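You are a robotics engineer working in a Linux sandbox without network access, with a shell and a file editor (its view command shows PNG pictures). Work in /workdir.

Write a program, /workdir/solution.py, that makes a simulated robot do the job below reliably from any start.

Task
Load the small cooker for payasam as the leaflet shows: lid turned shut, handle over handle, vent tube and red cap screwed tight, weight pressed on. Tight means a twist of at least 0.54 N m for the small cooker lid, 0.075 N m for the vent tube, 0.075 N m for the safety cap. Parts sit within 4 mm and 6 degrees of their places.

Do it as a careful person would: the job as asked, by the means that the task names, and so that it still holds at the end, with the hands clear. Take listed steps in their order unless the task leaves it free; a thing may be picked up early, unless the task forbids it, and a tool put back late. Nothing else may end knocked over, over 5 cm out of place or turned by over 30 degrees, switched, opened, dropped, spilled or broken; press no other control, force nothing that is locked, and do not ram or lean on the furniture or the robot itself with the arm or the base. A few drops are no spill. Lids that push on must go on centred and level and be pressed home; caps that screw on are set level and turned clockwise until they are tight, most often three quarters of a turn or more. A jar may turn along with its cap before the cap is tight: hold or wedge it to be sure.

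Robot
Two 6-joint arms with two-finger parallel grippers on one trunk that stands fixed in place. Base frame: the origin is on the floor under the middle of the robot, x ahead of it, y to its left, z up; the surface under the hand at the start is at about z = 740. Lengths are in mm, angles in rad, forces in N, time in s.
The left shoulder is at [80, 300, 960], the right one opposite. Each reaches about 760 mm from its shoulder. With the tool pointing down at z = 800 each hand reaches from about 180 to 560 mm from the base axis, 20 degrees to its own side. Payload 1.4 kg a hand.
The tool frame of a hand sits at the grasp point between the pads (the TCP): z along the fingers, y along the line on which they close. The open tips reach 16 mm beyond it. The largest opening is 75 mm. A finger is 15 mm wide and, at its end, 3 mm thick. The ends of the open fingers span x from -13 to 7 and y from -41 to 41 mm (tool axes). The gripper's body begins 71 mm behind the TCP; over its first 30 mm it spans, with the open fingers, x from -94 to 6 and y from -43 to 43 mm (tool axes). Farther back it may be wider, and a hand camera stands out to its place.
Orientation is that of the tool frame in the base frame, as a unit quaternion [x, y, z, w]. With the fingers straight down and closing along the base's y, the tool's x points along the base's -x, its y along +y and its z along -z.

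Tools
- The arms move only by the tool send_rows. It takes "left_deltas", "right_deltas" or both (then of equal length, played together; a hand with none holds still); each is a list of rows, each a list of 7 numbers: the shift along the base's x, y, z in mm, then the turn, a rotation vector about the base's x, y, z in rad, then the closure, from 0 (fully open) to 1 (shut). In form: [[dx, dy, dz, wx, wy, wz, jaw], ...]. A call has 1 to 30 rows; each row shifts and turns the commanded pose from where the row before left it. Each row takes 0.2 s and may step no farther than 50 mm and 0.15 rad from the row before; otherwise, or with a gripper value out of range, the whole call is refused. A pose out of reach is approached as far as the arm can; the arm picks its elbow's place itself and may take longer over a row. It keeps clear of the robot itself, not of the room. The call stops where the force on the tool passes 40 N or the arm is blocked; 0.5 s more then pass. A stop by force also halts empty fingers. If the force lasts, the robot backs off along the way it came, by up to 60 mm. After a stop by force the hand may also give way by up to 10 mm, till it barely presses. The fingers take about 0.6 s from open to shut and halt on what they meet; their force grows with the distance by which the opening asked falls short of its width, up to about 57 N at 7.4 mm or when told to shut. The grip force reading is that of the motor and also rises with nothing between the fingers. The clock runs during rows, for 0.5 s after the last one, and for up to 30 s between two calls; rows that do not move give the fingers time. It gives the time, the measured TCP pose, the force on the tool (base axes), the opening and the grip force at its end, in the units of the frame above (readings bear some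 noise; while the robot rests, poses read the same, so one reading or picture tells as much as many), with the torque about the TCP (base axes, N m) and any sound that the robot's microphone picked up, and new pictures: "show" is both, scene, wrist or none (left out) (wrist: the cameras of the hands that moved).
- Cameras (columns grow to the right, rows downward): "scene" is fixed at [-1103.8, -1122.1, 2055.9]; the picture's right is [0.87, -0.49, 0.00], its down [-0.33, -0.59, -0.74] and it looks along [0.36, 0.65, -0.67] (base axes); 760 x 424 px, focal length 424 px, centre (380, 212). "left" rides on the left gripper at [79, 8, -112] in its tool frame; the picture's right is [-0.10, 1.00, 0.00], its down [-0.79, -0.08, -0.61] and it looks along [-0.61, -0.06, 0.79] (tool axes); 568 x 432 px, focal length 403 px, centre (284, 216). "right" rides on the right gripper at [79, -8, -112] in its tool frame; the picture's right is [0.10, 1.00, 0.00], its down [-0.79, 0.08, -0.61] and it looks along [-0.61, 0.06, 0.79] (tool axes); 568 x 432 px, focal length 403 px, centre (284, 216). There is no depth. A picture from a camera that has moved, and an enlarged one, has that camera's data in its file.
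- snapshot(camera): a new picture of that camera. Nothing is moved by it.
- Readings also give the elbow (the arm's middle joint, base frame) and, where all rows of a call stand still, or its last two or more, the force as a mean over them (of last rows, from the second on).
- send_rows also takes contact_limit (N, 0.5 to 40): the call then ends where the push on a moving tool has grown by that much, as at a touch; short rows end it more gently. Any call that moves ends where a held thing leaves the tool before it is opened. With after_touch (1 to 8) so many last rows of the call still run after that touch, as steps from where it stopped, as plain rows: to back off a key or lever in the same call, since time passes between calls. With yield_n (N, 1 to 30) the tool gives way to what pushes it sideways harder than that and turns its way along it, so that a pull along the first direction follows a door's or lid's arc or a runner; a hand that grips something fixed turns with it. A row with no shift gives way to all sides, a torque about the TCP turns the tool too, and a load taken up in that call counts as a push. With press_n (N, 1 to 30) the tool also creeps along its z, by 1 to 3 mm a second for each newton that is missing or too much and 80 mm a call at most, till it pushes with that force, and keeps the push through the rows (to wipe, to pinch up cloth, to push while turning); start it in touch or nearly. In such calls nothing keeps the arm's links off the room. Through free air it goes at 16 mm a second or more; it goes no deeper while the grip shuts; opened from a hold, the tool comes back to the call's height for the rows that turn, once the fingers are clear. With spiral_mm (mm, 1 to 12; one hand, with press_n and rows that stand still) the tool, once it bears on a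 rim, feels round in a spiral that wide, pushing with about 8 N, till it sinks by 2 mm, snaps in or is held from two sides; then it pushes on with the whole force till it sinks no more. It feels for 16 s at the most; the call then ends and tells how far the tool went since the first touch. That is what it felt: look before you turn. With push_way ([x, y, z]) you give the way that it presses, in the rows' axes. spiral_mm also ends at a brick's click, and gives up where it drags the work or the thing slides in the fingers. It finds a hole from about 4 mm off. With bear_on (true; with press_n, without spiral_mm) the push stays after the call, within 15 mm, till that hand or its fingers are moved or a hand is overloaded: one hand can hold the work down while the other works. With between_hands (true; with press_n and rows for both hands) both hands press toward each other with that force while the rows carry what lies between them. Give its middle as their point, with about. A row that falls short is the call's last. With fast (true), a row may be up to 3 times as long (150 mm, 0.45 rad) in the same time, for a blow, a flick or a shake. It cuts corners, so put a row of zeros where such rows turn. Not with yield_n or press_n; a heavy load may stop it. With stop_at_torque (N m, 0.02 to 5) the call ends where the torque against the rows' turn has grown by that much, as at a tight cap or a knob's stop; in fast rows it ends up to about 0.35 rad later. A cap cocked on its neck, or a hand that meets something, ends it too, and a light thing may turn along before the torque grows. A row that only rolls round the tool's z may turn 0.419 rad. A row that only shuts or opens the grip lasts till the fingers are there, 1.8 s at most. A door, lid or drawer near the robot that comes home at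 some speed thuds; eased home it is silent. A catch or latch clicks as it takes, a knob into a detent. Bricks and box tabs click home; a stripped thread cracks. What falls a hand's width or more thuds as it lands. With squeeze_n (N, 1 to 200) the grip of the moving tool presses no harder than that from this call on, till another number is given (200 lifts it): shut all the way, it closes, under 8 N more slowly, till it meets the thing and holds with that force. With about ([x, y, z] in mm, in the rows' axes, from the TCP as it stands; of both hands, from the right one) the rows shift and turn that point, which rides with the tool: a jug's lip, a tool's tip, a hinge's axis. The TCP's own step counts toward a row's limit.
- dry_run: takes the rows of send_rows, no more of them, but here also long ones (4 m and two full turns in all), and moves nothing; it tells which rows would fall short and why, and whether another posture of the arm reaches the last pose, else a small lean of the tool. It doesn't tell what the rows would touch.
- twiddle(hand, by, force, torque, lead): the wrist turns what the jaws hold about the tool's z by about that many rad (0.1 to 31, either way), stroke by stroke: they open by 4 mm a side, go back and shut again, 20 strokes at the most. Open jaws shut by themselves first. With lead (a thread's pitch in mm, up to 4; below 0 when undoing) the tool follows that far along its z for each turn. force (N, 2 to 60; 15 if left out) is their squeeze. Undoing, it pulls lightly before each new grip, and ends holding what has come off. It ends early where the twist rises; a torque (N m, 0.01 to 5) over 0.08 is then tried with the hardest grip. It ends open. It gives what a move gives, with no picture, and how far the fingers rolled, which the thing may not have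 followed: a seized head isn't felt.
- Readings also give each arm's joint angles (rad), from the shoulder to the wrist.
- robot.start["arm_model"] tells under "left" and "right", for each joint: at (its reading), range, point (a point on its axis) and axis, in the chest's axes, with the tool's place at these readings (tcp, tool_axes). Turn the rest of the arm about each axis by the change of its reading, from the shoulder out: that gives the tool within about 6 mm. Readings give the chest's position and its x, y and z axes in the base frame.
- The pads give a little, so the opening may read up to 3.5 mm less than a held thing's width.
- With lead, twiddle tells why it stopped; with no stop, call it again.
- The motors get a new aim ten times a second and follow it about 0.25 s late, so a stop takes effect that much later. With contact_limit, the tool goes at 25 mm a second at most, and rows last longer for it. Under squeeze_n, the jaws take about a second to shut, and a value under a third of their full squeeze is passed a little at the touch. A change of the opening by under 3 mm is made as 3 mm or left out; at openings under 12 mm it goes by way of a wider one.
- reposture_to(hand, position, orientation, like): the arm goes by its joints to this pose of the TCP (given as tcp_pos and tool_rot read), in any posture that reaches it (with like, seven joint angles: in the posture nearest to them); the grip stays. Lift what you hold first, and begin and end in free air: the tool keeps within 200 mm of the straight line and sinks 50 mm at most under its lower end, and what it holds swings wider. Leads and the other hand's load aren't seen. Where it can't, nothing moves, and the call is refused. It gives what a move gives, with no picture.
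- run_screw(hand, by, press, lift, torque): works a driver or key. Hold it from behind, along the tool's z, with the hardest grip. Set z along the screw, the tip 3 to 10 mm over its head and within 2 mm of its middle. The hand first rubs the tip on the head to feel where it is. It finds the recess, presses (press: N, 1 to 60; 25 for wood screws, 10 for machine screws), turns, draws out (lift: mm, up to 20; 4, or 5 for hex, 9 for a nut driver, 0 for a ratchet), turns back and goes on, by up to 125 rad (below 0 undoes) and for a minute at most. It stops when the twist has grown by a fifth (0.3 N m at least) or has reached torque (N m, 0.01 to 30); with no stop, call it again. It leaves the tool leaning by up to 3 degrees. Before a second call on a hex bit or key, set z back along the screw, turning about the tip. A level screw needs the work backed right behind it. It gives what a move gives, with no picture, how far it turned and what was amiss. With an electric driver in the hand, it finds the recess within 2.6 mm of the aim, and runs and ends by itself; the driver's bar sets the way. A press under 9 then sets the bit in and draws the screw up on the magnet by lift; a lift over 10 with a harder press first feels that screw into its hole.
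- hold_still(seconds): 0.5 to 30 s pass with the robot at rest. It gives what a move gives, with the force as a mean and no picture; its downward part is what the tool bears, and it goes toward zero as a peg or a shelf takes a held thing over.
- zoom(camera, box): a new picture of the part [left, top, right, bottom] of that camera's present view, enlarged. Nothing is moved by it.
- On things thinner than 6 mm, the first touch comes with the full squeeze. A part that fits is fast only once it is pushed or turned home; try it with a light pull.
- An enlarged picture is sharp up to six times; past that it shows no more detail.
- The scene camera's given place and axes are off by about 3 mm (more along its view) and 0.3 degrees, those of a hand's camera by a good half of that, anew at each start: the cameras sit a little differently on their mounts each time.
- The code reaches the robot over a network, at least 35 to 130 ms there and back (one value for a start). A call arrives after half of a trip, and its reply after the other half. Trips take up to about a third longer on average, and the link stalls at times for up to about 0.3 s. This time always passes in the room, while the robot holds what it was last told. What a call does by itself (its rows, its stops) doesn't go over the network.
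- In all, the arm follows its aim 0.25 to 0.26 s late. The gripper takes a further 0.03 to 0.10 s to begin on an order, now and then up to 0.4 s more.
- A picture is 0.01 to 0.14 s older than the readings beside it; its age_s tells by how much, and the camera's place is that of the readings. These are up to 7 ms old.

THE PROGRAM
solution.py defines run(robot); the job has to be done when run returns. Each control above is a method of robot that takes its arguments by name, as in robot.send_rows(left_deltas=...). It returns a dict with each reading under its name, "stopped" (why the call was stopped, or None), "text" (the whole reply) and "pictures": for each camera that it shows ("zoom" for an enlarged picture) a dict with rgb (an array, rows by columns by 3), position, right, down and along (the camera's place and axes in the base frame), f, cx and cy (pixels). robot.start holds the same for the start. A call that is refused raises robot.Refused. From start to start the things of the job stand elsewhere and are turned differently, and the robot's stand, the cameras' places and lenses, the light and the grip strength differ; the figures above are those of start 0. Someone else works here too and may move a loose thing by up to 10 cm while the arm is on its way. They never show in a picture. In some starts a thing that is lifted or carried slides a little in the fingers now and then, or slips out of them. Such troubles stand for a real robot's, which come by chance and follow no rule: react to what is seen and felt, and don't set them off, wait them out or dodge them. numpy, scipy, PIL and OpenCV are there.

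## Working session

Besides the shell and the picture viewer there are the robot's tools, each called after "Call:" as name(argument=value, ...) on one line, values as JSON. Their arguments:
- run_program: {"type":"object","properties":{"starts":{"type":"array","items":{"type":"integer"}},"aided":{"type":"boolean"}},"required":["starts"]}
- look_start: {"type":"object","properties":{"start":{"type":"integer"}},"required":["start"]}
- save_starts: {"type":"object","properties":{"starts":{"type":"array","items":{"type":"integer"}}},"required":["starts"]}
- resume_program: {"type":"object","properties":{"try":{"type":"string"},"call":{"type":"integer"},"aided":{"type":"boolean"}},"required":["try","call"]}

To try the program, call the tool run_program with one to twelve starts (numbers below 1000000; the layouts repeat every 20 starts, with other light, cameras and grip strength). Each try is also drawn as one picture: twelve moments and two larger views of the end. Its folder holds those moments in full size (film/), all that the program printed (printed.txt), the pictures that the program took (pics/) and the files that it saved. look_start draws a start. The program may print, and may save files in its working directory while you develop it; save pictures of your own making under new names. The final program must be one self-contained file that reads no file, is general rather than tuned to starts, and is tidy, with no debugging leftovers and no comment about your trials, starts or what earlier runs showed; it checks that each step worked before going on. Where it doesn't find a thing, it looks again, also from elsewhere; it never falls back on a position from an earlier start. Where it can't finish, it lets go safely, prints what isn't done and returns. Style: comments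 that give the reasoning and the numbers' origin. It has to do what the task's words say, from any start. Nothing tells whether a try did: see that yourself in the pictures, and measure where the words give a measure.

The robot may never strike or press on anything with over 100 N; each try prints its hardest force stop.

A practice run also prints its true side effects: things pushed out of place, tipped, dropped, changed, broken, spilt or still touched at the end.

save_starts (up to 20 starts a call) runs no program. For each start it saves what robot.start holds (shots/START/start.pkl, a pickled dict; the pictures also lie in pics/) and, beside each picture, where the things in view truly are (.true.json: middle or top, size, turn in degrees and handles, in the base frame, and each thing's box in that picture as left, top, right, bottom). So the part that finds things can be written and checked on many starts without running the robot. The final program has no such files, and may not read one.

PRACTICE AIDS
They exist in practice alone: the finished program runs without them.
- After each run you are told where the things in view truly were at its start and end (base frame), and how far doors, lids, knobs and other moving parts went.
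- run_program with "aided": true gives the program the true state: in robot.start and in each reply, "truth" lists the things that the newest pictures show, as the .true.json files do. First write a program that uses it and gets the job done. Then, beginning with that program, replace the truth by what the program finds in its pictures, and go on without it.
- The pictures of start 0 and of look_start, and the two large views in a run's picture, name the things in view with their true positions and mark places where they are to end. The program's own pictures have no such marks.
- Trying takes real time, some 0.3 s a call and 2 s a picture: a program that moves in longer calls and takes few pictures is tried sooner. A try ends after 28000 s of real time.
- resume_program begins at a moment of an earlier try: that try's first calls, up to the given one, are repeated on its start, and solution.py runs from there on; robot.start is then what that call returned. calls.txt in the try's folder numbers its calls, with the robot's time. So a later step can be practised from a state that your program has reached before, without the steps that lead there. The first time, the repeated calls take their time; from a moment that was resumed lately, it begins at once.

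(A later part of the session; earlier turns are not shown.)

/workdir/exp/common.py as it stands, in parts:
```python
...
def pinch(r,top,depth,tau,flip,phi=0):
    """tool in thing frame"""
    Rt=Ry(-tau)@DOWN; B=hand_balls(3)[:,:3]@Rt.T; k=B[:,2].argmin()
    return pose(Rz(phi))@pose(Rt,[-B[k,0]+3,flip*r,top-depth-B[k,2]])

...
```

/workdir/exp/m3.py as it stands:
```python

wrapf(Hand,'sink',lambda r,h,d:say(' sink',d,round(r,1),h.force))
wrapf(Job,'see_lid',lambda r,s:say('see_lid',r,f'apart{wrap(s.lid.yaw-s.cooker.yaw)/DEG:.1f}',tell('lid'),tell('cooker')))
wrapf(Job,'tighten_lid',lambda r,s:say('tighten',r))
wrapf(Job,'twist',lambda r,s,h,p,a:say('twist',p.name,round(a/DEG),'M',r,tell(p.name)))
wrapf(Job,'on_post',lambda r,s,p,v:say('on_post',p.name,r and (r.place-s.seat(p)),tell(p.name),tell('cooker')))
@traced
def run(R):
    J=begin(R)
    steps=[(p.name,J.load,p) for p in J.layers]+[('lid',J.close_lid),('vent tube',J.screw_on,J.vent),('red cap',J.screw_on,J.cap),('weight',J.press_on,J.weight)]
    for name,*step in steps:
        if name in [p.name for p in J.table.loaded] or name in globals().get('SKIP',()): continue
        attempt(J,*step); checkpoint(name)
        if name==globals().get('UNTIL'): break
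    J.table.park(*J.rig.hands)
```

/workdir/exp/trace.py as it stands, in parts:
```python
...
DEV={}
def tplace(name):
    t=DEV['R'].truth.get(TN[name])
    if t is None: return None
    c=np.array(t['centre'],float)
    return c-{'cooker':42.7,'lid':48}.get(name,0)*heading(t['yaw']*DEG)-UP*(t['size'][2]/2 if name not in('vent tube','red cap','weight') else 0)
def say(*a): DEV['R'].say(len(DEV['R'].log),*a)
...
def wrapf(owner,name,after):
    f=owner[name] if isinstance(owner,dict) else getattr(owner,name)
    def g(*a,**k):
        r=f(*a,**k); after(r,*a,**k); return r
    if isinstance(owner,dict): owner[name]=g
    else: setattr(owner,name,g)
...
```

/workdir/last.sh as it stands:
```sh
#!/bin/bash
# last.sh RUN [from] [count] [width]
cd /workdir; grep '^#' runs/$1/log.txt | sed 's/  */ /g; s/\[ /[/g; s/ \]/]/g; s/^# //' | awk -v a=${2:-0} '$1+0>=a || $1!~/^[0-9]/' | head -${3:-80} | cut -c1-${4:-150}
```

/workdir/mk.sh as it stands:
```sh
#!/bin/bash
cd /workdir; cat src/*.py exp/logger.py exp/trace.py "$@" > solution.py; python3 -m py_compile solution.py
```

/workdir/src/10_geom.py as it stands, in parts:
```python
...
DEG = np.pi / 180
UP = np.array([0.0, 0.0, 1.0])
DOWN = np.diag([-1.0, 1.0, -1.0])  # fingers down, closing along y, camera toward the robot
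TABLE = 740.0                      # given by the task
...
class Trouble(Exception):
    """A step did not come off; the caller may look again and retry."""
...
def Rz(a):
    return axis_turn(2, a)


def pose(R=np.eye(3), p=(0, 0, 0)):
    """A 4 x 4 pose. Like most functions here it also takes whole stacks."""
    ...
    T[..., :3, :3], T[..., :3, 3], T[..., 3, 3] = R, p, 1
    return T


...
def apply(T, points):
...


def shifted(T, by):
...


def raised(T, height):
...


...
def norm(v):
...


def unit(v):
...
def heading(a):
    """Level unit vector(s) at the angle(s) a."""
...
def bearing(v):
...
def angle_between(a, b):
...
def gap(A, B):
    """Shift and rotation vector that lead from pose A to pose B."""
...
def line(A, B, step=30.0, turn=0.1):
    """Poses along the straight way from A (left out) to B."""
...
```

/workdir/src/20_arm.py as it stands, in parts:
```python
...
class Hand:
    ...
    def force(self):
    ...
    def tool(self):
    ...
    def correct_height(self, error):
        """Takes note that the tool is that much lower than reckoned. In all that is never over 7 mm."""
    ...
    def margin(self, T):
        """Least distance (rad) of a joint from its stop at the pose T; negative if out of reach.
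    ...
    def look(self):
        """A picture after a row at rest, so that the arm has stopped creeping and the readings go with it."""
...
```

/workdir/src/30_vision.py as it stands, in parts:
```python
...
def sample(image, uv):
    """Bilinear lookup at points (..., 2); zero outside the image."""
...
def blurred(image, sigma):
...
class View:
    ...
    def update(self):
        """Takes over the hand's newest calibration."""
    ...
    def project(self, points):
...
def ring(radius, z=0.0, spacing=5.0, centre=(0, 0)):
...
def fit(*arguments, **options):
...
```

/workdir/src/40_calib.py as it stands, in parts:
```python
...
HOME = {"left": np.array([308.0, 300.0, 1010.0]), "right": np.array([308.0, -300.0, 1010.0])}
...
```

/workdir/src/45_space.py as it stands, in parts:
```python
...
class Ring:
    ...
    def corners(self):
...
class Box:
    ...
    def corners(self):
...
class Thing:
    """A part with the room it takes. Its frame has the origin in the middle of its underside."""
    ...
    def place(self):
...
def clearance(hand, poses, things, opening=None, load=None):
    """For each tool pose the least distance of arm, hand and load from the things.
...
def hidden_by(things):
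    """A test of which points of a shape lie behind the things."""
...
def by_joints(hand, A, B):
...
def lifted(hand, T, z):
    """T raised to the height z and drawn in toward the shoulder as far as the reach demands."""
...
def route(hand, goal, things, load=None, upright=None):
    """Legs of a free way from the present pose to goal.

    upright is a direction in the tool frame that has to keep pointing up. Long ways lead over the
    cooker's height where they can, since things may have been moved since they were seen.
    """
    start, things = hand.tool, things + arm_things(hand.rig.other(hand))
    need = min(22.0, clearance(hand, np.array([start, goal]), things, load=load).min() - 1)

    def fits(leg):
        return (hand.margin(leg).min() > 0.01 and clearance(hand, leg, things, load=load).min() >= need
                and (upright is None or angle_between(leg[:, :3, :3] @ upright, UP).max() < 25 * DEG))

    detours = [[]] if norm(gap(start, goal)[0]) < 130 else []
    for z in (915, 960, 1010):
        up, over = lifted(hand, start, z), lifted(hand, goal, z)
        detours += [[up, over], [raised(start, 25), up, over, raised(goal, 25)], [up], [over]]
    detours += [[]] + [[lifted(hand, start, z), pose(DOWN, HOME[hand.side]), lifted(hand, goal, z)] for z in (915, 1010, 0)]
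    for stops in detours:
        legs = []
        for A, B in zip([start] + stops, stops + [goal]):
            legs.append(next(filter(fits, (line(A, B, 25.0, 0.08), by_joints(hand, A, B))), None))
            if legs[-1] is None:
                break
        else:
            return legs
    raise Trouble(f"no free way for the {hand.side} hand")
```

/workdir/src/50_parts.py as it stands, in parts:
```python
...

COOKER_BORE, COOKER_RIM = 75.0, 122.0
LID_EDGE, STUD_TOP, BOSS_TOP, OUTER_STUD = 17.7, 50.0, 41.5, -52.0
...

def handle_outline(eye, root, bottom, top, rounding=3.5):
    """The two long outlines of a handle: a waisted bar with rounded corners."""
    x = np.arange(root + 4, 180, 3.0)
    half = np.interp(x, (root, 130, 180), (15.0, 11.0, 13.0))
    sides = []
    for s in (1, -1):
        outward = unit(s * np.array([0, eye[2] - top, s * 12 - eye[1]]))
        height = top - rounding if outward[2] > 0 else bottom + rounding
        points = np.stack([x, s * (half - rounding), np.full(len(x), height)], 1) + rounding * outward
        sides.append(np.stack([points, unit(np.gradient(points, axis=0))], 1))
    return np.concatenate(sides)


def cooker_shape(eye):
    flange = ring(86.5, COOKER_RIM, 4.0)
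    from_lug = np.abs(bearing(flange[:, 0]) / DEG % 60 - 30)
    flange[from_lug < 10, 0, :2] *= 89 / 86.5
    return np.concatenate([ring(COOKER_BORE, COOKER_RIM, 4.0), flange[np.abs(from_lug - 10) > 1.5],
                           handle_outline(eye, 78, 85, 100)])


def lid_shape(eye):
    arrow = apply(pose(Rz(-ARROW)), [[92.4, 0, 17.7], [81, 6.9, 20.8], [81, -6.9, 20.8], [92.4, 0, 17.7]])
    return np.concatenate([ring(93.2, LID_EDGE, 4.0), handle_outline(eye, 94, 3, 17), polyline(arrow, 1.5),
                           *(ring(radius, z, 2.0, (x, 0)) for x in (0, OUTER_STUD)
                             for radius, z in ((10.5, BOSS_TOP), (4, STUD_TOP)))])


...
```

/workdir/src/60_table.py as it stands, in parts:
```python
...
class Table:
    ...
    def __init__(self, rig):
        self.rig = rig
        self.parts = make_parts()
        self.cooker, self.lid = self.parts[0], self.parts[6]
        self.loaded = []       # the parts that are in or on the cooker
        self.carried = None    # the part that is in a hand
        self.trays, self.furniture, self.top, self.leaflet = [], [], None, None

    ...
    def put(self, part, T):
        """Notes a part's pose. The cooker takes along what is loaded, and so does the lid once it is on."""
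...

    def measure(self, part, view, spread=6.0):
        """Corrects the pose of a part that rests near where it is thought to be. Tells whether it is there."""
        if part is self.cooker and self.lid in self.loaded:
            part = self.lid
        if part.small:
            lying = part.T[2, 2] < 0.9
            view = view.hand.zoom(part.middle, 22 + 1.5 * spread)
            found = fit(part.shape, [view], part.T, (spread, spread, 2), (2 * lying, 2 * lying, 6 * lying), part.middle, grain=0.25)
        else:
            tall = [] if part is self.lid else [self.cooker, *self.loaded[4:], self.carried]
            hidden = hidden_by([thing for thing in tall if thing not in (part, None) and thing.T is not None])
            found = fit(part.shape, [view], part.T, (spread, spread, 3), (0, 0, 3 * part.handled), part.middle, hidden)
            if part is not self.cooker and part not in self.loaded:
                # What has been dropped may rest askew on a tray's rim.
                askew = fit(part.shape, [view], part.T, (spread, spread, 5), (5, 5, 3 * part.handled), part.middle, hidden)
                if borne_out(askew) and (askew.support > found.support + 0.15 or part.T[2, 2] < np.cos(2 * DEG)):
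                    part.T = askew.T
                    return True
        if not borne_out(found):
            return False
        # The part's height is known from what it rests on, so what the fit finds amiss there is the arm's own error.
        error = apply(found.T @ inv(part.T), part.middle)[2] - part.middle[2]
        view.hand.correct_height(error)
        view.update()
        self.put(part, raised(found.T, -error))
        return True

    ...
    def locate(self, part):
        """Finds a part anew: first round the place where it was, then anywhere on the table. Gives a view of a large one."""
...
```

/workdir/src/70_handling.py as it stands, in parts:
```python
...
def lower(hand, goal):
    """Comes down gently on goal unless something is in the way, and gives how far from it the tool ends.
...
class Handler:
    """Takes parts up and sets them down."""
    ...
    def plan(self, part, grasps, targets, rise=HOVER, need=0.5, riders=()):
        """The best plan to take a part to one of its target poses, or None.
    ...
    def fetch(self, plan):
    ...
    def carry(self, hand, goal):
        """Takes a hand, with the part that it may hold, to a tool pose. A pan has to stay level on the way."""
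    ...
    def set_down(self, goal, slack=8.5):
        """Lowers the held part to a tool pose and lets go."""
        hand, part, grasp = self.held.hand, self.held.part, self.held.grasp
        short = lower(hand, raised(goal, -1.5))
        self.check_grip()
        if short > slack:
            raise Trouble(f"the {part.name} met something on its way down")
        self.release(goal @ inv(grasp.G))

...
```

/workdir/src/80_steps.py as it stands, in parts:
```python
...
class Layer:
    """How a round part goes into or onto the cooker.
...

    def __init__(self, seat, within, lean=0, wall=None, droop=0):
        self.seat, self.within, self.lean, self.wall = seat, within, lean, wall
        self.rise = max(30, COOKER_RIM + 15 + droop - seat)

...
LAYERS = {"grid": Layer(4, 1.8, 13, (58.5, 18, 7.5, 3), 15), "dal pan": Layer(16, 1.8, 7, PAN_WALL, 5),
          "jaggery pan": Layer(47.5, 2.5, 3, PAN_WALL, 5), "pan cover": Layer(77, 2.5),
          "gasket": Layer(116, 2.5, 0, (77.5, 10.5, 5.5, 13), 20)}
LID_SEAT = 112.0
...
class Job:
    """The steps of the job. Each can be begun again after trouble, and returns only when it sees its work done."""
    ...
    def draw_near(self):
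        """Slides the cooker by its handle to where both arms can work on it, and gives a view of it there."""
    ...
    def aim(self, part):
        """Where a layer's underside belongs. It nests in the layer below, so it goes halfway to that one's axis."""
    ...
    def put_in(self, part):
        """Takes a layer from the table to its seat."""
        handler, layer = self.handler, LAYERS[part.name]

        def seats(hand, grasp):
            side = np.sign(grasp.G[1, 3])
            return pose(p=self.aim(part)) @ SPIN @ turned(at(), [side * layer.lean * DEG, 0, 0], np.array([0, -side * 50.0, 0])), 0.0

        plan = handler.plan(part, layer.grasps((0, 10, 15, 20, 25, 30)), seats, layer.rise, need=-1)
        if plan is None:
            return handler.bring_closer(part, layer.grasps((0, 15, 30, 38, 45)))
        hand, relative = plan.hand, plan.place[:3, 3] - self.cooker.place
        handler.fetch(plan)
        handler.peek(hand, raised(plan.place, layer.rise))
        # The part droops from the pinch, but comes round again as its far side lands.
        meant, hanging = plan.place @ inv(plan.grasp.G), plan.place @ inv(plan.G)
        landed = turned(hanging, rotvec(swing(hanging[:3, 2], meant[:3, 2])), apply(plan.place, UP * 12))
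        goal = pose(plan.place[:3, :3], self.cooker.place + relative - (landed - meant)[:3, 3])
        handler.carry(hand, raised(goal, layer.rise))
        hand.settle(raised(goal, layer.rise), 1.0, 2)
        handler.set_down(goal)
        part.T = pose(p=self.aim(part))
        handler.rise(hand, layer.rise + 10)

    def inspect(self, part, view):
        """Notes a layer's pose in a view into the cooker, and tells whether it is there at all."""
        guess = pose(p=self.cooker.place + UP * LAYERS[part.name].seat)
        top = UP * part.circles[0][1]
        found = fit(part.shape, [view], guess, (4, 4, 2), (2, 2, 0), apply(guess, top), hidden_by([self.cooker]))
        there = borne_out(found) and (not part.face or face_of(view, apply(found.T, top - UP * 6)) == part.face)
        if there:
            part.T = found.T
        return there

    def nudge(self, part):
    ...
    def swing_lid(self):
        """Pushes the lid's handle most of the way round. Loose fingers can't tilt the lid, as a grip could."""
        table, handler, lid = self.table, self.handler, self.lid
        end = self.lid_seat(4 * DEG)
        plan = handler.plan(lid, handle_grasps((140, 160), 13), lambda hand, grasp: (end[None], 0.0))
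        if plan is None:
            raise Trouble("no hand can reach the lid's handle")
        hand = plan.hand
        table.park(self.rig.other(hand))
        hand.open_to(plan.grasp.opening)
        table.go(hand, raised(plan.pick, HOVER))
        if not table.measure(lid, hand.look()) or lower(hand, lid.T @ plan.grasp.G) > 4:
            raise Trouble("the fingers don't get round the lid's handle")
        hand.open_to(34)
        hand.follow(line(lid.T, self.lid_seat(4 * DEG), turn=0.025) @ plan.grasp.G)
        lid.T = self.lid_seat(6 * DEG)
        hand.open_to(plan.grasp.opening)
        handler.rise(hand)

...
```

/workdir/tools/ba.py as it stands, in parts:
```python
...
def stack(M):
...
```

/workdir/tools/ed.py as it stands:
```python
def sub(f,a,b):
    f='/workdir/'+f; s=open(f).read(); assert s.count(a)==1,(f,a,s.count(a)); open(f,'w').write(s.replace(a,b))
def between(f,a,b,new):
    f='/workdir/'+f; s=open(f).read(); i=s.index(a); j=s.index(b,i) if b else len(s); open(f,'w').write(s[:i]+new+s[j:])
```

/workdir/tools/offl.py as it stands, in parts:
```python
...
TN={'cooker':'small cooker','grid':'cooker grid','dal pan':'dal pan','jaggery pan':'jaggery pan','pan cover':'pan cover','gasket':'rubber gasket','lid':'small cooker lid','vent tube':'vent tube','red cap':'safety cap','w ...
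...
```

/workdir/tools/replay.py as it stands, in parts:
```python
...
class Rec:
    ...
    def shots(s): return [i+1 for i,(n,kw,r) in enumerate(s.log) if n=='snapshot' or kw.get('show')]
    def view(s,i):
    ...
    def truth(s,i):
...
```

View /workdir/pics/a.png

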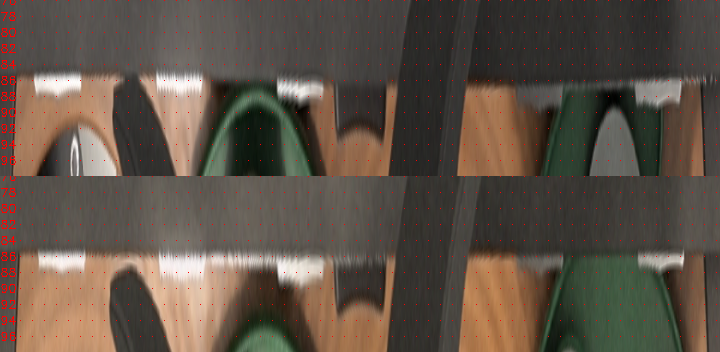

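```bash
cd /workdir && python3 - <<'E'
import sys; sys.path.insert(0,'tools')
from ed import *
between('src/50_parts.py','def handle_outline(','def lid_shape','''def handle_outline(eye, root, bottom, top, rounding=3.5):
    """The outline of a handle: a waisted bar with rounded corners."""
    x = np.arange(root + 4, 180, 3.0)
    half = np.interp(x, (root, 130, 180), (15.0, 11.0, 13.0))
    sides = []
    for s in (1, -1):
        outward = unit(s * np.array([0, eye[2] - top, s * 12 - eye[1]]))
        height = top - rounding if outward[2] > 0 else bottom + rounding
        points = np.stack([x, s * (half - rounding), np.full(len(x), height)], 1) + rounding * outward
        sides.append(np.stack([points, unit(np.gradient(points, axis=0))], 1))
    return np.concatenate(sides)


def lugs_shape(eye):
    """What shows of the cooker round the gasket: six lugs and the handle."""
    lugs = ring(89, COOKER_RIM, 2.5)
    return np.concatenate([lugs[np.abs(bearing(lugs[:, 0]) / DEG % 60 - 30) < 8.5], handle_outline(eye, 78, 85, 100)])


def cooker_shape(eye):
    flange = ring(86.5, COOKER_RIM, 4.0)
    return np.concatenate([ring(COOKER_BORE, COOKER_RIM, 4.0), flange[np.abs(bearing(flange[:, 0]) / DEG % 60 - 30) > 11.5], lugs_shape(eye)])


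''')
sub('src/50_parts.py','COOKER_BORE, COOKER_RIM = 75.0, 122.0','COOKER_BORE, COOKER_RIM, GASKET_SEAT = 75.0, 122.0, 116.0')
sub('src/60_table.py','self.cooker, self.lid = self.parts[0], self.parts[6]','self.cooker, self.gasket, self.lid = self.parts[0], *self.parts[5:7]')
between('src/60_table.py','            tall = [] if part is self.lid','            if part is not self.cooker and part not in self.loaded:','''            tall = [] if part is self.lid else [self.cooker, *self.loaded[4:], self.carried]
            hidden = hidden_by([thing for thing in tall if thing not in (part, None) and thing.T is not None])
            shapes = [part.shape, self.covered_shape] if part is self.cooker else [part.shape]
            found = max((fit(shape, [view], part.T, (spread, spread, 3), (0, 0, 3 * part.handled), part.middle, hidden)
                         for shape in shapes), key=lambda found: found.support)
''')
sub('src/60_table.py','''        view.hand.correct_height(error)
        view.update()
''','''        if found.support > 0.6:
            view.hand.correct_height(0.7 * error)
            view.update()
''')
sub('src/60_table.py','''    def measure(self, part, view, spread=6.0):''','''    def covered_shape(self, eye):
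        """The cooker's shape with the gasket hiding its rim."""
        seat = (inv(self.cooker.T) @ self.gasket.T)[:3, 3] * (self.gasket in self.loaded)
        return np.concatenate([self.gasket.shape(eye) + [[*seat[:2], GASKET_SEAT], [0, 0, 0]], lugs_shape(eye)])

    def measure(self, part, view, spread=6.0):''')
sub('src/80_steps.py','"gasket": Layer(116,','"gasket": Layer(GASKET_SEAT,')
between('src/80_steps.py','        # The part droops from the pinch','        handler.carry(hand, raised(goal, layer.rise))','''        # The part droops from the pinch. It is let go as its low edge touches, and then falls flat.
        hanging = plan.place @ inv(plan.G)
        slope = hanging[:3, 2] * [1, 1, 0]
        lands = hanging[:3, 3] + layer.drift * slope - UP * (part.radius - 6) * norm(slope)
        goal = shifted(plan.place, self.aim(part) - lands)
''')
sub('src/80_steps.py','''        hand, relative = plan.hand, plan.place[:3, 3] - self.cooker.place
        handler.fetch(plan)''','''        hand = plan.hand
        handler.fetch(plan)''')
sub('src/80_steps.py','''wall=None, droop=0):
        self.seat, self.within, self.lean, self.wall = seat, within, lean, wall''','''wall=None, droop=0, drift=0):
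        self.seat, self.within, self.lean, self.wall, self.drift = seat, within, lean, wall, drift''')
sub('src/80_steps.py','''        if there:
            part.T = found.T
        return there
''','''        if there and part is self.table.gasket:
            lugs = fit(lugs_shape, [view], self.cooker.T, (3, 3, 0.3), (0, 0, 1), hidden=hidden_by([Thing("gasket", part.solids, found.T)]))
            self.table.put(self.cooker, pose(Rz(self.cooker.yaw), [*lugs.place[:2], TABLE]))
        if there:
            part.T = found.T
        return there
''')
sub('src/70_handling.py','short = lower(hand, raised(goal, -1.5))','short = lower(hand, raised(goal, -1.0))')
E
cat > exp/land.py <<'E'
_rel=Handler.release
def _release(s,T):
    p=s.held.part; h=s.held.hand
    if p.name in LAYERS:
        h.look(); t=DEV['R'].truth[TN[p.name]]; H=h.tool@inv(s.held.G); c=DEV['J'].cooker.place
        DEV['rel']=(p.name,unit(H[:3,2]*[1,1,0]),angle_between(H[:3,2],UP)/DEG,t['tilt'],H[:3,3]-c,np.array(t['centre'])-H[:3,2]*t['size'][2]/2-tplace('cooker'),h.width,h.force[2])
    _rel(s,T)
Handler.release=_release
def landed(r,s,part,*a):
    if r and DEV.get('rel') and DEV['rel'][0]==part.name:
        n,d,te,tt,est,tru,w,f=DEV.pop('rel'); B=np.array([d,np.cross(UP,d),UP]); fin=tplace(n)-tplace('cooker')
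        say('LAND',n,f'tilt{te:.0f}/{tt} w{w} f{f} est{(B@est).round(1)} true{(B@tru).round(1)} final{(B@fin).round(1)} t{DEV["R"].truth[TN[n]]["tilt"]} seen{(B@(part.place-s.cooker.place)).round(1)}')
wrapf(Job,'inspect',landed)
E
cat > exp/m4.py <<'E'
UNTIL='gasket'
def _load(s,part):
    for _ in range(3):
        if s.inspect(part,s.draw_near()): s.table.loaded.append(part); return
        s.table.locate(part); s.put_in(part)
    raise Trouble('x')
Job.load=_load
E
./mk.sh exp/land.py exp/m4.py exp/m3.py; grep -n "def ring" -A4 src/30_vision.py | head -5; ./last.sh 030_start1 440 30 150
```

```text
121:def ring(radius, z=0.0, spacing=5.0, centre=(0, 0)):
122-    a = np.linspace(0, 2 * np.pi, max(24, int(2 * np.pi * radius / spacing)), endpoint=False)
123-    return np.stack([radius * heading(a) + [*centre, z], heading(a + np.pi / 2)], 1)
124-
125-
444 lower 0.8 [-0.1 -0.8 1.2]
451 fit measure cooker r s0.81 n182 d[-0.26 -0.71 -0.76] tilt0.0 err[3.26 0.26 -0.76]
451 fit inspect jaggery pan r s0.61 n126 d[-0.75 0.42 1.29] tilt0.6 err[4.71 -0.01 -0.21]
451 inspect jaggery pan True [-0.75 0.42 48.79] TRUE[-2.19 0.69 49.] y148 t3
451 CHECKPOINT jaggery pan
454 fit measure cooker r s0.76 n169 d[0.53 0.19 0.53] tilt0.0 err[3.79 0.45 0.53]
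454 fit inspect pan cover r s0.45 n60 d[-1.98 6.02 -0.03] tilt0.9 err[-48. -147.23 71.97]
454 inspect pan cover False
459 fit measure pan cover l s0.94 n133 d[-4.74 -0.74 -5.86] tilt0.0 err[3.94 -2.45 -6.86]
459 fit measure pan cover l s0.94 n134 d[-4.76 -0.73 -5.9] tilt0.4 err[3.92 -2.44 -6.9]
459 plan pan cover right 3.00 pick[439. 5. 773.] z[0. -0. -1.] place[388. -145. 846.] z[0. 0. -1.] w19.0
464 fit measure pan cover r s0.77 n87 d[0.24 4.29 -0.35] tilt0.0 err[4.18 1.84 -1.35]
464 fit measure pan cover r s0.91 n104 d[0.33 4.27 0.08] tilt1.1 err[4.26 1.82 -0.92]
468 fit measure pan cover r s0.60 n70 d[0.53 0.02 0.32] tilt0.0 err[4.71 1.86 -0.68]
468 fit measure pan cover r s0.84 n99 d[0.65 -0. 0.54] tilt1.1 err[4.83 1.84 -0.46]
471 lower 1.8 [-2.3 -1.4 -0.2]
472 grip 18.5 [-2.7 -1.8 0.5]
474 fit regard pan cover r s0.82 n88 d[0.49 -0.59 -1.4] tilt0.8 err[5.48 1.62 0.45]
474 TROUBLE no free way for the right hand
479 lower 3.0 [0.5 0.4 3.1]
484 fit measure cooker r s0.80 n180 d[-0.59 -0.33 -0.43] tilt0.0 err[3.19 0.12 -0.43]
484 fit inspect pan cover r s0.57 n73 d[-1.76 5.12 6.33] tilt0.8 err[-48.37 -148.45 78.33]
484 inspect pan cover False
489 fit measure pan cover l s0.92 n133 d[0.73 -2.18 -0.79] tilt1.1 err[5.56 -0.35 -1.24]
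489 fit measure pan cover l s0.94 n137 d[0.73 -2.23 -0.79] tilt0.4 err[5.55 -0.39 -1.25]
489 plan pan cover right 3.00 pick[441. 8. 774.] z[0. -0.02 -1.] place[388. -145. 846.] z[0. 0. -1.] w19.0
494 fit measure pan cover r s0.89 n102 d[1.01 0.69 0.31] tilt1.1 err[6.57 0.34 -0.14]
494 fit measure pan cover r s0.89 n101 d[1.01 0.69 0.3] tilt1.0 err[6.57 0.34 -0.15]
497 fit measure pan cover r s0.87 n103 d[-0.45 0.91 0.3] tilt1.1 err[6.13 1.26 -0.15]
497 fit measure pan cover r s0.86 n102 d[-0.47 0.91 0.27] tilt0.9 err[6.11 1.26 -0.19]
```

```bash
cd /workdir && python3 - <<'E'
import sys; sys.path.insert(0,'tools')
from ed import *
between('src/45_space.py','    detours = [[]] if norm','    raise Trouble(f"no free way','''    def aside(T):
        """T stepped aside to where there is most room to rise, as from under the cooker's flange."""
        options = shifted(T, 35 * heading(np.arange(8) * np.pi / 4))
        room = np.min([clearance(hand, raised(options, height), things, load=load) for height in range(0, 121, 30)], 0)
        return options[np.where(hand.margin(options) > 0.04, room, -np.inf).argmax()]

    def detours():
        if norm(gap(start, goal)[0]) < 130:
            yield []
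        for z in (915, 960, 1010):
            up, over = lifted(hand, start, z), lifted(hand, goal, z)
            yield from ([up, over], [raised(start, 25), up, over, raised(goal, 25)], [up], [over])
        yield []
        for out, back in (aside(start), goal), (start, aside(goal)), (aside(start), aside(goal)):
            yield from ([out, lifted(hand, out, z), lifted(hand, back, z), back] for z in (915, 960, 1010))
        yield from ([lifted(hand, start, z), pose(DOWN, HOME[hand.side]), lifted(hand, goal, z)] for z in (915, 1010, 0))

    for need in min(22.0, at_ends), min(4.0, at_ends):
        for stops in detours():
            legs = []
            for A, B in zip([start] + stops, stops + [goal]):
                legs.append(next((leg for leg in (line(A, B, 25.0, 0.08), by_joints(hand, A, B)) if fits(leg, need)), None))
                if legs[-1] is None:
                    break
            else:
                return legs
''')
sub('src/45_space.py','    need = min(22.0, clearance(hand, np.array([start, goal]), things, load=load).min() - 1)','    at_ends = clearance(hand, np.array([start, goal]), things, load=load).min() - 1')
sub('src/45_space.py','    def fits(leg):','    def fits(leg, need):')
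E
./mk.sh exp/land.py exp/m4.py exp/m3.py
```

```text
(no output)
```

Call:
run_program(starts=[0,1,3,5], aided=true)

```text
start 0: the program ran to its end; ended at 581 s after 279 calls; force stops 0; side effects: none; picture: runs/032_start0/film.png
truly, at the start (base frame, mm): small cooker middle [395.0, -180.0, 801.0], turned 180.0 degrees; cooker grid middle [454.0, 11.0, 753.0], turned 84.0 degrees; dal pan middle [310.0, -365.0, 762.0], turned 90.0 degrees; jaggery pan middle [460.0, -365.0, 762.0], turned 90.0 degrees; pan cover middle [295.0, 29.0, 757.0], turned 84.0 degrees; rubber gasket middle [439.0, -609.0, 749.0], turned -110.0 degrees; small cooker lid middle [397.0, 215.0, 769.0], turned -96.0 degrees; vent tube middle [561.0, -339.0, 750.0], turned 65.0 degrees; safety cap middle [418.0, -455.0, 751.0], turned -110.0 degrees; whistle weight middle [222.0, -461.0, 752.0], turned 89.0 degrees; green tray middle [390.0, 159.0, 746.0], turned -96.0 degrees; green tray middle [385.0, -505.0, 746.0], turned -90.0 degrees; cooker leaflet middle [702.0, -187.0, 873.0], turned -93.0 degrees
truly, at the end (base frame, mm): small cooker middle [325.0, -126.0, 801.0], turned 139.0 degrees; cooker grid middle [372.0, -153.0, 753.0], turned 88.0 degrees; dal pan middle [319.0, -333.0, 767.0], turned 128.0 degrees; jaggery pan middle [460.0, -365.0, 762.0], turned 90.0 degrees; pan cover middle [295.0, 29.0, 757.0], turned 84.0 degrees; rubber gasket middle [439.0, -609.0, 749.0], turned -110.0 degrees; small cooker lid middle [397.0, 215.0, 769.0], turned -96.0 degrees; safety cap middle [418.0, -455.0, 751.0], turned -110.0 degrees; whistle weight middle [222.0, -461.0, 752.0], turned 89.0 degrees; green tray middle [385.0, -505.0, 746.0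], turned -90.0 degrees; green tray middle [390.0, 159.0, 746.0], turned -96.0 degrees; cooker leaflet middle [702.0, -187.0, 873.0], turned -93.0 degrees
Trouble: the cooker is not where it was.
Trouble: the cooker is not where it was.
Trouble: the cooker is not where it was.
Trouble: the cooker is not where it was.
Trouble: the cooker is not where it was.
Trouble: the cooker is not where it was.
CRASH Trouble('the cooker is not where it was')

start 1: the program ran to its end; ended at 951 s after 400 calls; force stops 0; side effects: sc grid on the floor; picture: runs/032_start1/film.png
truly, at the start (base frame, mm): small cooker middle [495.0, -180.0, 801.0], turned -180.0 degrees; cooker grid middle [583.0, 10.0, 753.0], turned 86.0 degrees; dal pan middle [434.0, -368.0, 762.0], turned 92.0 degrees; jaggery pan middle [583.0, -362.0, 762.0], turned 92.0 degrees; pan cover middle [441.0, 6.0, 758.0], turned -5.0 degrees; rubber gasket middle [517.0, -605.0, 749.0], turned 92.0 degrees; small cooker lid middle [518.0, 212.0, 769.0], turned -94.0 degrees; vent tube middle [639.0, -457.0, 754.0], turned -116.0 degrees; safety cap middle [424.0, -448.0, 751.0], turned -3.0 degrees; whistle weight middle [402.0, -534.0, 756.0], turned 28.0 degrees; green tray middle [513.0, 156.0, 746.0], turned -94.0 degrees; green tray middle [513.0, -505.0, 746.0], turned -88.0 degrees
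truly, at the end (base frame, mm): small cooker middle [352.0, -120.0, 801.0], turned 140.0 degrees; dal pan middle [434.0, -368.0, 762.0], turned 92.0 degrees; jaggery pan middle [583.0, -362.0, 762.0], turned 92.0 degrees; pan cover middle [441.0, 6.0, 758.0], turned -5.0 degrees; rubber gasket middle [517.0, -605.0, 749.0], turned 92.0 degrees; small cooker lid middle [518.0, 212.0, 769.0], turned -94.0 degrees; vent tube middle [639.0, -457.0, 754.0], turned -116.0 degrees; safety cap middle [424.0, -448.0, 751.0], turned -3.0 degrees; whistle weight middle [402.0, -534.0, 756.0], turned 28.0 degrees; green tray middle [513.0, -505.0, 746.0], turned -88.0 degrees; green tray middle [513.0, 156.0, 746.0], turned -94.0 degrees
Trouble: the grid is nowhere to be seen.
Trouble: the grid is nowhere to be seen.
Trouble: the grid is nowhere to be seen.
Trouble: the grid is nowhere to be seen.
Trouble: the grid is nowhere to be seen.
Trouble: the grid is nowhere to be seen.
CRASH Trouble('the grid is nowhere to be seen')

start 3: the program ran to its end; ended at 536 s after 258 calls; force stops 0; side effects: none; picture: runs/032_start3/film.png
truly, at the start (base frame, mm): small cooker middle [445.0, -80.0, 801.0], turned -180.0 degrees; cooker grid middle [535.0, 119.0, 753.0], turned 87.0 degrees; dal pan middle [358.0, -262.0, 762.0], turned 90.0 degrees; jaggery pan middle [508.0, -261.0, 762.0], turned 90.0 degrees; pan cover middle [376.0, 129.0, 757.0], turned 87.0 degrees; rubber gasket middle [435.0, -501.0, 749.0], turned 90.0 degrees; small cooker lid middle [467.0, 321.0, 769.0], turned -93.0 degrees; vent tube middle [561.0, -349.0, 754.0], turned 112.0 degrees; safety cap middle [485.0, -382.0, 751.0], turned 134.0 degrees; whistle weight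 middle [389.0, -383.0, 756.0], turned -176.0 degrees; green tray middle [434.0, -401.0, 746.0], turned -90.0 degrees; green tray middle [464.0, 264.0, 746.0], turned -93.0 degrees
truly, at the end (base frame, mm): small cooker middle [323.0, -47.0, 801.0], turned 139.0 degrees; cooker grid middle [358.0, -80.0, 753.0], turned 118.0 degrees; dal pan middle [358.0, -78.0, 774.0], turned 86.0 degrees; jaggery pan middle [356.0, -76.0, 807.0], turned 169.0 degrees; pan cover middle [356.0, -78.0, 832.0], turned -4.0 degrees; rubber gasket middle [355.0, -76.0, 861.0], turned 100.0 degrees; small cooker lid middle [467.0, 321.0, 769.0], turned -93.0 degrees; vent tube middle [560.0, -347.0, 754.0], turned 111.0 degrees; safety cap middle [485.0, -382.0, 751.0], turned 134.0 degrees; whistle weight middle [387.0, -382.0, 757.0], turned 156.0 degrees; green tray middle [434.0, -401.0, 746.0], turned -90.0 degrees; green tray middle [464.0, 264.0, 746.0], turned -93.0 degrees

start 5: the program ran to its end; ended at 873 s after 409 calls; force stops 0; side effects: none; picture: runs/032_start5/film.png
truly, at the start (base frame, mm): small cooker middle [475.0, -120.0, 801.0], turned 0.0 degrees; cooker grid middle [510.0, 59.0, 753.0], turned 88.0 degrees; dal pan middle [364.0, -331.0, 762.0], turned -1.0 degrees; jaggery pan middle [502.0, -315.0, 762.0], turned 91.0 degrees; pan cover middle [350.0, 66.0, 757.0], turned 88.0 degrees; rubber gasket middle [429.0, -556.0, 749.0], turned 91.0 degrees; small cooker lid middle [446.0, 304.0, 769.0], turned 145.0 degrees; vent tube middle [616.0, -420.0, 750.0], turned -162.0 degrees; safety cap middle [319.0, -492.0, 751.0], turned -170.0 degrees; whistle weight middle [467.0, -426.0, 756.0], turned -108.0 degrees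; green tray middle [436.0, 203.0, 746.0], turned -92.0 degrees; green tray middle [428.0, -456.0, 746.0], turned -89.0 degrees
truly, at the end (base frame, mm): small cooker middle [307.0, -53.0, 801.0], turned 140.0 degrees; pan cover middle [338.0, -85.0, 834.0], turned 137.0 degrees; rubber gasket middle [339.0, -82.0, 861.0], turned 169.0 degrees; small cooker lid middle [446.0, 304.0, 769.0], turned 145.0 degrees; vent tube middle [616.0, -420.0, 750.0], turned -162.0 degrees; safety cap middle [319.0, -492.0, 751.0], turned -170.0 degrees; whistle weight middle [465.0, -425.0, 757.0], turned 162.0 degrees; green tray middle [428.0, -456.0, 746.0], turned -89.0 degrees; green tray middle [436.0, 203.0, 746.0], turned -92.0 degrees
Trouble: the cooker is not where it was.
Trouble: the cooker is not where it was.
Trouble: the cooker is not where it was.
Trouble: the cooker is not where it was.
Trouble: the cooker is not where it was.
```

```bash
cd /workdir; for s in 0 1 3 5; do echo == $s; ./last.sh 032_start$s 0 2000 170 | grep -E "LAND|TROUBLE" | head -12; done; ./last.sh 032_start0 100 22 140;  ./last.sh 032_start1 72 16 140
```

```text
== 0
104 LAND grid tilt18/21 w0.8 f1.8 est[-1.3 0.8 19.3] true[3.3 15.6 20.5] final[4.5 14.1 4.] t0 seen[4.2 12.7 4.3]
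124 TROUBLE the cooker is not where it was
153 TROUBLE the cooker is not where it was
182 TROUBLE the cooker is not where it was
212 TROUBLE the cooker is not where it was
241 TROUBLE the cooker is not where it was
271 TROUBLE the cooker is not where it was
== 1
155 TROUBLE the grid is nowhere to be seen
204 TROUBLE the grid is nowhere to be seen
253 TROUBLE the grid is nowhere to be seen
302 TROUBLE the grid is nowhere to be seen
351 TROUBLE the grid is nowhere to be seen
400 TROUBLE the grid is nowhere to be seen
== 3
114 LAND grid tilt17/16 w2.3 f0.6 est[-0.3 -0.3 19.2] true[0.8 -5.3 18.4] final[1.4 -5.1 4.] t0 seen[1.5 -5.3 4.2]
147 LAND dal pan tilt6/6 w3.3 f-1.9 est[2. -1.4 21.1] true[2.8 -1.2 21.1] final[4. -0.5 16.] t0 seen[4.1 -0.6 17.7]
182 LAND jaggery pan tilt4/4 w2.3 f-1.5 est[2.3 -0.1 50.] true[-0.8 0.6 50.] final[1.3 -0. 49.] t5 seen[0.8 0.1 49.2]
221 LAND pan cover tilt1/5 w18.5 f9.1 est[-0.9 -0.2 78.5] true[-2.2 -0.9 79.] final[-2.9 -1. 79.] t5 seen[-2.1 -0.1 76.9]
256 LAND gasket tilt3/2 w12.9 f0.8 est[0.3 0.4 117.5] true[-2.1 -1.1 119.5] final[-1. 0. 115.5] t0 seen[-0.9 0.7 115.]
== 5
113 LAND grid tilt17/15 w0.8 f1.0 est[-0.5 1.3 20.1] true[3.7 9.7 16.4] final[4.9 9.4 4.] t0 seen[4.5 9.2 4.6]
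135 TROUBLE the cooker is not where it was
166 TROUBLE the cooker is not where it was
196 TROUBLE the cooker is not where it was
227 TROUBLE the cooker is not where it was
272 LAND dal pan tilt8/7 w2.3 f0.3 est[4.8 -1.5 23.] true[3.8 -4.3 22.2] final[4.8 -4.5 17.] t1 seen[4. -3.1 16.9]
308 LAND jaggery pan tilt3/2 w2.3 f-0.8 est[3. -1.4 48.8] true[5.2 -4.6 49.] final[5.3 -4.2 48.] t1 seen[5. -3.2 49.1]
341 LAND pan cover tilt0/5 w18.5 f8.8 est[4.6 2.1 79.9] true[5.1 1.2 81.] final[4.5 1.9 81.] t4 seen[3.2 1.2 79.8]
363 TROUBLE the cooker is not where it was
408 LAND gasket tilt2/1 w13.0 f-0.7 est[0.1 0.3 118.7] true[0.7 -1.5 119.5] final[0.8 -1.5 115.5] t0 seen[0.2 -0.5 115.9]
104 fit inspect grid r s0.86 n213 d[13.38 0.79 0.31] tilt0.2 err[0.51 -3.02 0.31]
104 inspect grid True [13.38 0.79 4.31] TRUE[14.77 1.01 4.] y88 t0
104 LAND grid tilt18/21 w0.8 f1.8 est[-1.3 0.8 19.3] true[3.3 15.6 20.5] final[4.5 14.1 4.] t0 seen[4.2 12.7 4.3]
104 CHECKPOINT grid
107 fit inspect dal pan r s0.77 n171 d[8.99 3.27 7.92] tilt2.0 err[58.45 211.54 19.92]
107 inspect dal pan False
110 fit measure dal pan r s0.70 n156 d[-0.34 -1.61 2.64] tilt3.9 err[0.2 -2.12 2.64]
110 plan dal pan right 2.75 pick[267. -338. 787.] z[0.17 0.3 -0.94] place[321. -171. 811.] z[-0.22 0.28 -0.93] w3
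113 fit measure dal pan r s0.83 n117 d[1.04 -1.35 -0.08] tilt0.4 err[2.92 -3. -0.08]
115 fit measure dal pan r s0.82 n102 d[0.23 -0.5 -1.18] tilt0.0 err[3.17 -3.51 -1.18]
119 lower 0.8 [0.1 -0.1 1.1]
120 grip 3.1 [-0.6 -0.5 0.6]
122 fit regard dal pan r s0.85 n100 d[2.13 4.79 0.68] tilt0.6 err[3.57 -3.89 0.65]
124 fit regard dal pan r s0.75 n88 d[0.1 -0.08 0.02] tilt5.8 err[0.61 -0.08 0.91]
124 TROUBLE the cooker is not where it was
130 lower 1.0 [0.3 -1.6 7.5]
137 fit inspect dal pan r s0.75 n166 d[9.3 3.13 7.9] tilt2.1 err[56.91 207.72 19.9]
137 inspect dal pan False
140 fit measure dal pan r s0.67 n148 d[-1.67 6.75 3.1] tilt4.4 err[0.55 -1.62 3.1]
140 plan dal pan right 2.75 pick[268. -333. 787.] z[0.17 0.3 -0.94] place[320. -169. 811.] z[-0.22 0.28 -0.93] w3
143 fit measure dal pan r s0.89 n127 d[0.62 -2.24 -0.52] tilt0.3 err[3.08 -3.74 -0.52]
145 fit measure dal pan r s0.85 n106 d[0.1 0.45 -0.67] tilt0.3 err[3.54 -2.96 -0.67]
75 fit inspect grid r s0.18 n35 d[7.28 15.11 0.71] tilt0.5 err[-186.75 -141.74 0.71]
75 inspect grid False
80 fit measure grid l s0.89 n221 d[3.03 -1.22 0.73] tilt0.0 err[4.89 0.27 0.73]
80 plan grid None
80 plan grid left 2.85 pick[587. 69. 771.] z[0.5 -0. -0.87] place[519. 508. 767.] z[0.5 0. -0.87] w3
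83 fit measure grid l s0.88 n129 d[0.99 -0.18 -0.63] tilt0.2 err[5.81 0.13 -0.63]
87 fit measure grid l s0.79 n115 d[-0.72 -2.45 -0.36] tilt0.2 err[4.47 -2.25 -0.36]
89 fit measure grid l s0.75 n120 d[0.46 -0.59 -0.14] tilt0.1 err[4.44 -2.77 -0.14]
92 lower 2.4 [-3.6 1.5 0.1]
93 grip 2.1 [0.6 -0.6 4.]
95 fit regard grid l s0.48 n64 d[0.42 3.87 -4.02] tilt4.0 err[-0.88 2. 2.53]
101 lower 2.0 [2. 0.9 0.7]
110 fit inspect grid r s0.21 n52 d[5.47 13.04 0.78] tilt0.5 err[-12.58 -1407.44 744.78]
110 inspect grid False
116 fit measure grid l s0.12 n26 d[2.26 26.39 -6.12] tilt4.0 err[115.26 -797.61 733.88]
116 large grid None
```

```bash
cd /workdir && for s in 0 3 5; do ./last.sh 032_start$s 70 40 130 | grep -E "grid|grip|lower" | grep -v "inspect" | head -11 | tail -7; done; python3 - <<'E'
import sys; sys.path.insert(0,'/workdir/tools')
from replay import *
r=Rec('032_start0'); print([c for c in r.shots() if 80<c<130])
E
```

```text
86 lower 2.1 [-0.2 0. 4.3]
87 grip 2.3 [-2.5 -0.7 5.2]
89 fit regard grid r s0.61 n67 d[-1.07 2. -5.81] tilt6.4 err[-9.56 -2.93 4.99]
92 fit regard grid r s0.32 n37 d[-4.97 1.42 0.67] tilt18.0 err[-13.66 -0.29 5.41]
97 lower 1.2 [-1.4 0.9 1.8]
104 LAND grid tilt18/21 w0.8 f1.8 est[-1.3 0.8 19.3] true[3.3 15.6 20.5] final[4.5 14.1 4.] t0 seen[4.2 12.7 4.3]
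104 CHECKPOINT grid
90 fit measure grid l s0.61 n77 d[0.72 -0.43 1.61] tilt0.9 err[4.93 -2.9 1.61]
93 lower 0.9 [-1.1 0.7 1.5]
94 grip 2.6 [-2. 1.3 1.9]
96 fit regard grid l s0.65 n86 d[-4.09 -3.98 -5.55] tilt5.1 err[3.59 -0.18 0.76]
98 fit regard grid l s0.41 n49 d[-6.1 5.15 0.25] tilt16.7 err[-8.3 4.44 3.23]
105 lower 0.7 [-0.6 0.2 0.2]
114 LAND grid tilt17/16 w2.3 f0.6 est[-0.3 -0.3 19.2] true[0.8 -5.3 18.4] final[1.4 -5.1 4.] t0 seen[1.5 -5.3 4.2]
94 lower 0.3 [0.6 -0.7 4.7]
95 grip 2.3 [-1.1 0. 4.5]
97 fit regard grid l s0.51 n68 d[4.24 4.67 -3.73] tilt4.7 err[-1.81 4.17 3.19]
100 fit regard grid l s0.60 n83 d[2.44 1.19 -0.69] tilt16.9 err[9.61 7.46 3.24]
106 lower 2.1 [-0.2 0.8 1.1]
113 LAND grid tilt17/15 w0.8 f1.0 est[-0.5 1.3 20.1] true[3.7 9.7 16.4] final[4.9 9.4 4.] t0 seen[4.5 9.2 4.6]
113 CHECKPOINT grid
[81, 83, 89, 92, 98, 104, 107, 110, 113, 115, 122, 124]
```

```bash
cd /workdir && python3 tools/fits.py 032_start0 2 0.9 89 92 98 124
```

```text
(no output)
```

View /workdir/pics/a.png

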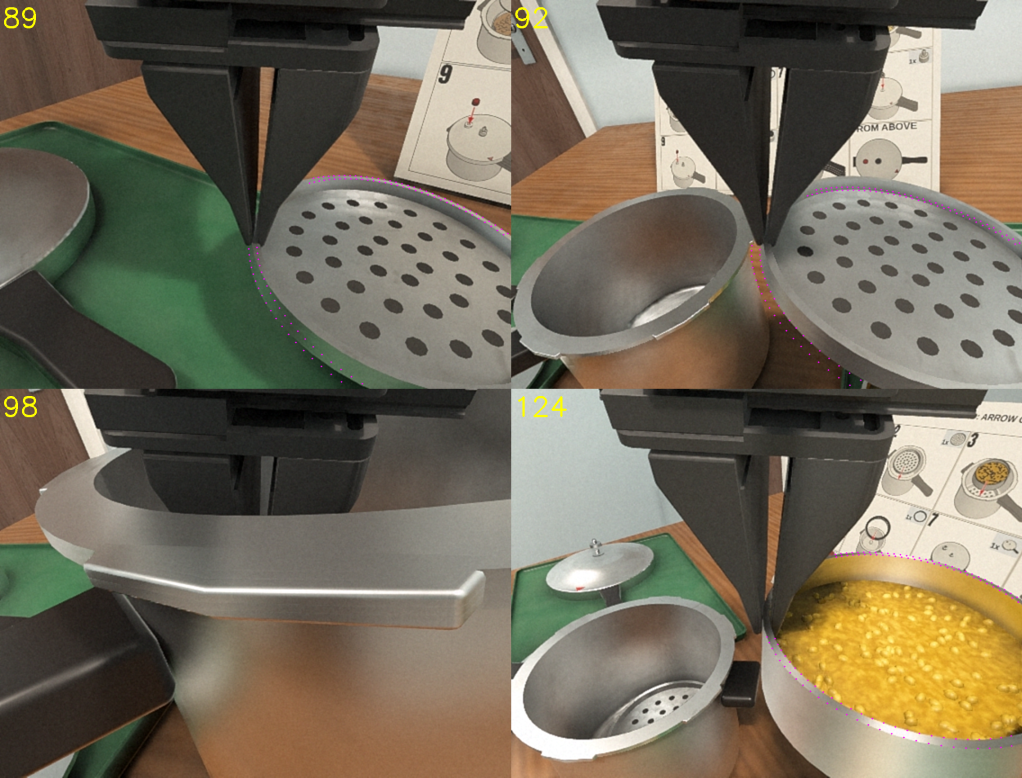

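```bash
cd /workdir && cat > /tmp/t2.py <<'E'
import sys; sys.path.insert(0,'/workdir/tools')
from replay import *
ims=[]
for run in ('032_start0','032_start3'):
    r=Rec(run)
    c,f=max(((f[0],f) for f in r.extra['fits'] if f[1]=='grid' and f[0]<90),key=lambda a:a[1][5]); v=r.view(c); yaw=r.truth(c)['cooker grid']['yaw']
    T=pose(Rz(yaw*DEG),f[2][:3,3]); k=4; s=np.arange(-65,65,1/k); X,Y=np.meshgrid(s,s)
    im=sample(v.rgb,v.project(apply(T,np.stack([X,Y,X*0+11],-1).reshape(-1,3)))).reshape(len(s),len(s),3).astype(np.uint8); ims.append(im)
    g=im.sum(2).astype(np.float32); m=((g<0.6*blurred(g,20))&(np.hypot(X,Y)<54)).astype(np.uint8)
    n,l,st,ce=cv2.connectedComponentsWithStats(m); P=np.array([[*(ce[i]/k-65),np.sqrt(st[i,4]/np.pi)/k] for i in range(1,n) if 150<st[i,4]<900])
    print(run,c,len(P),'rad',P[:,2].mean().round(2),P[:,:2].mean(0).round(2)); print(np.sort(np.hypot(P[:,0],P[:,1])).round(0))
    print(P[np.argsort(np.hypot(P[:,0],P[:,1]))[:7],:2].round(1).tolist())
cv2.imwrite('/workdir/pics/a.png',np.hstack(ims)[...,::-1])
E
python3 /tmp/t2.py; sed -n '/^def table_and_leaflet/,/^def specks/p' src/55_finding.py
```

```text
032_start0 81 26 rad 2.96 [  5.89 -11.26]
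[11. 11. 12. 12. 13. 13. 26. 27. 27. 27. 28. 28. 28. 28. 28. 42. 42. 42. 43. 43. 43. 43. 43. 43. 43. 43.]
[[-5.8, 9.3], [6.3, 9.3], [-11.9, -1.0], [12.2, -1.3], [-6.0, -11.5], [6.1, -11.7], [14.1, 22.0]]
032_start3 79 36 rad 3.07 [0.05 0.09]
[12. 12. 12. 12. 12. 12. 27. 27. 27. 27. 27. 27. 27. 27. 27. 27. 27. 27. 42. 42. 42. 42. 42. 42. 42. 42. 42. 42. 42. 42. 42. 42. 42. 42. 42. 42.]
[[-6.1, -10.2], [-12.0, 0.3], [6.0, -10.4], [-5.8, 10.6], [12.1, -0.1], [6.2, 10.5], [-23.6, -13.2]]
def table_and_leaflet(views, known):
    """The table top's outline, and the leaflet as an obstacle (None where none is seen)."""
    coloured, grey, _, _ = colour_map(views, TABLE, known)
    top = hull_of(largest(cv2.morphologyEx((coloured > 0.6).astype(np.uint8), cv2.MORPH_OPEN, np.ones((5, 5)))))
    paper = largest(cv2.morphologyEx(((grey > 0.6) & (inside(top, MAP) > 10)).astype(np.uint8), cv2.MORPH_OPEN, np.ones((9, 9))))
    if len(paper) * CELL ** 2 < 5000:
        return top, None
    # Its foot is the longest side that faces the robot; it leans back from there by 36 degrees.
    hull = cv2.approxPolyDP(hull_of(paper).astype(np.float32), 4, True)[:, 0].astype(float)
    sides = np.roll(hull, -1, 0) - hull
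    k = sides[:, 1].argmin()
    T = pose(Rz(bearing(sides[k]) + np.pi / 2), [*hull[k], TABLE])
    across = apply(inv(T), paper)[:, 1]
    return top, Thing("leaflet", [Box((0, 60), (across.min(), across.max()), (0, 330))], T @ pose(Ry(36 * DEG)))


def specks(red, views, known, top, leaflet):
```

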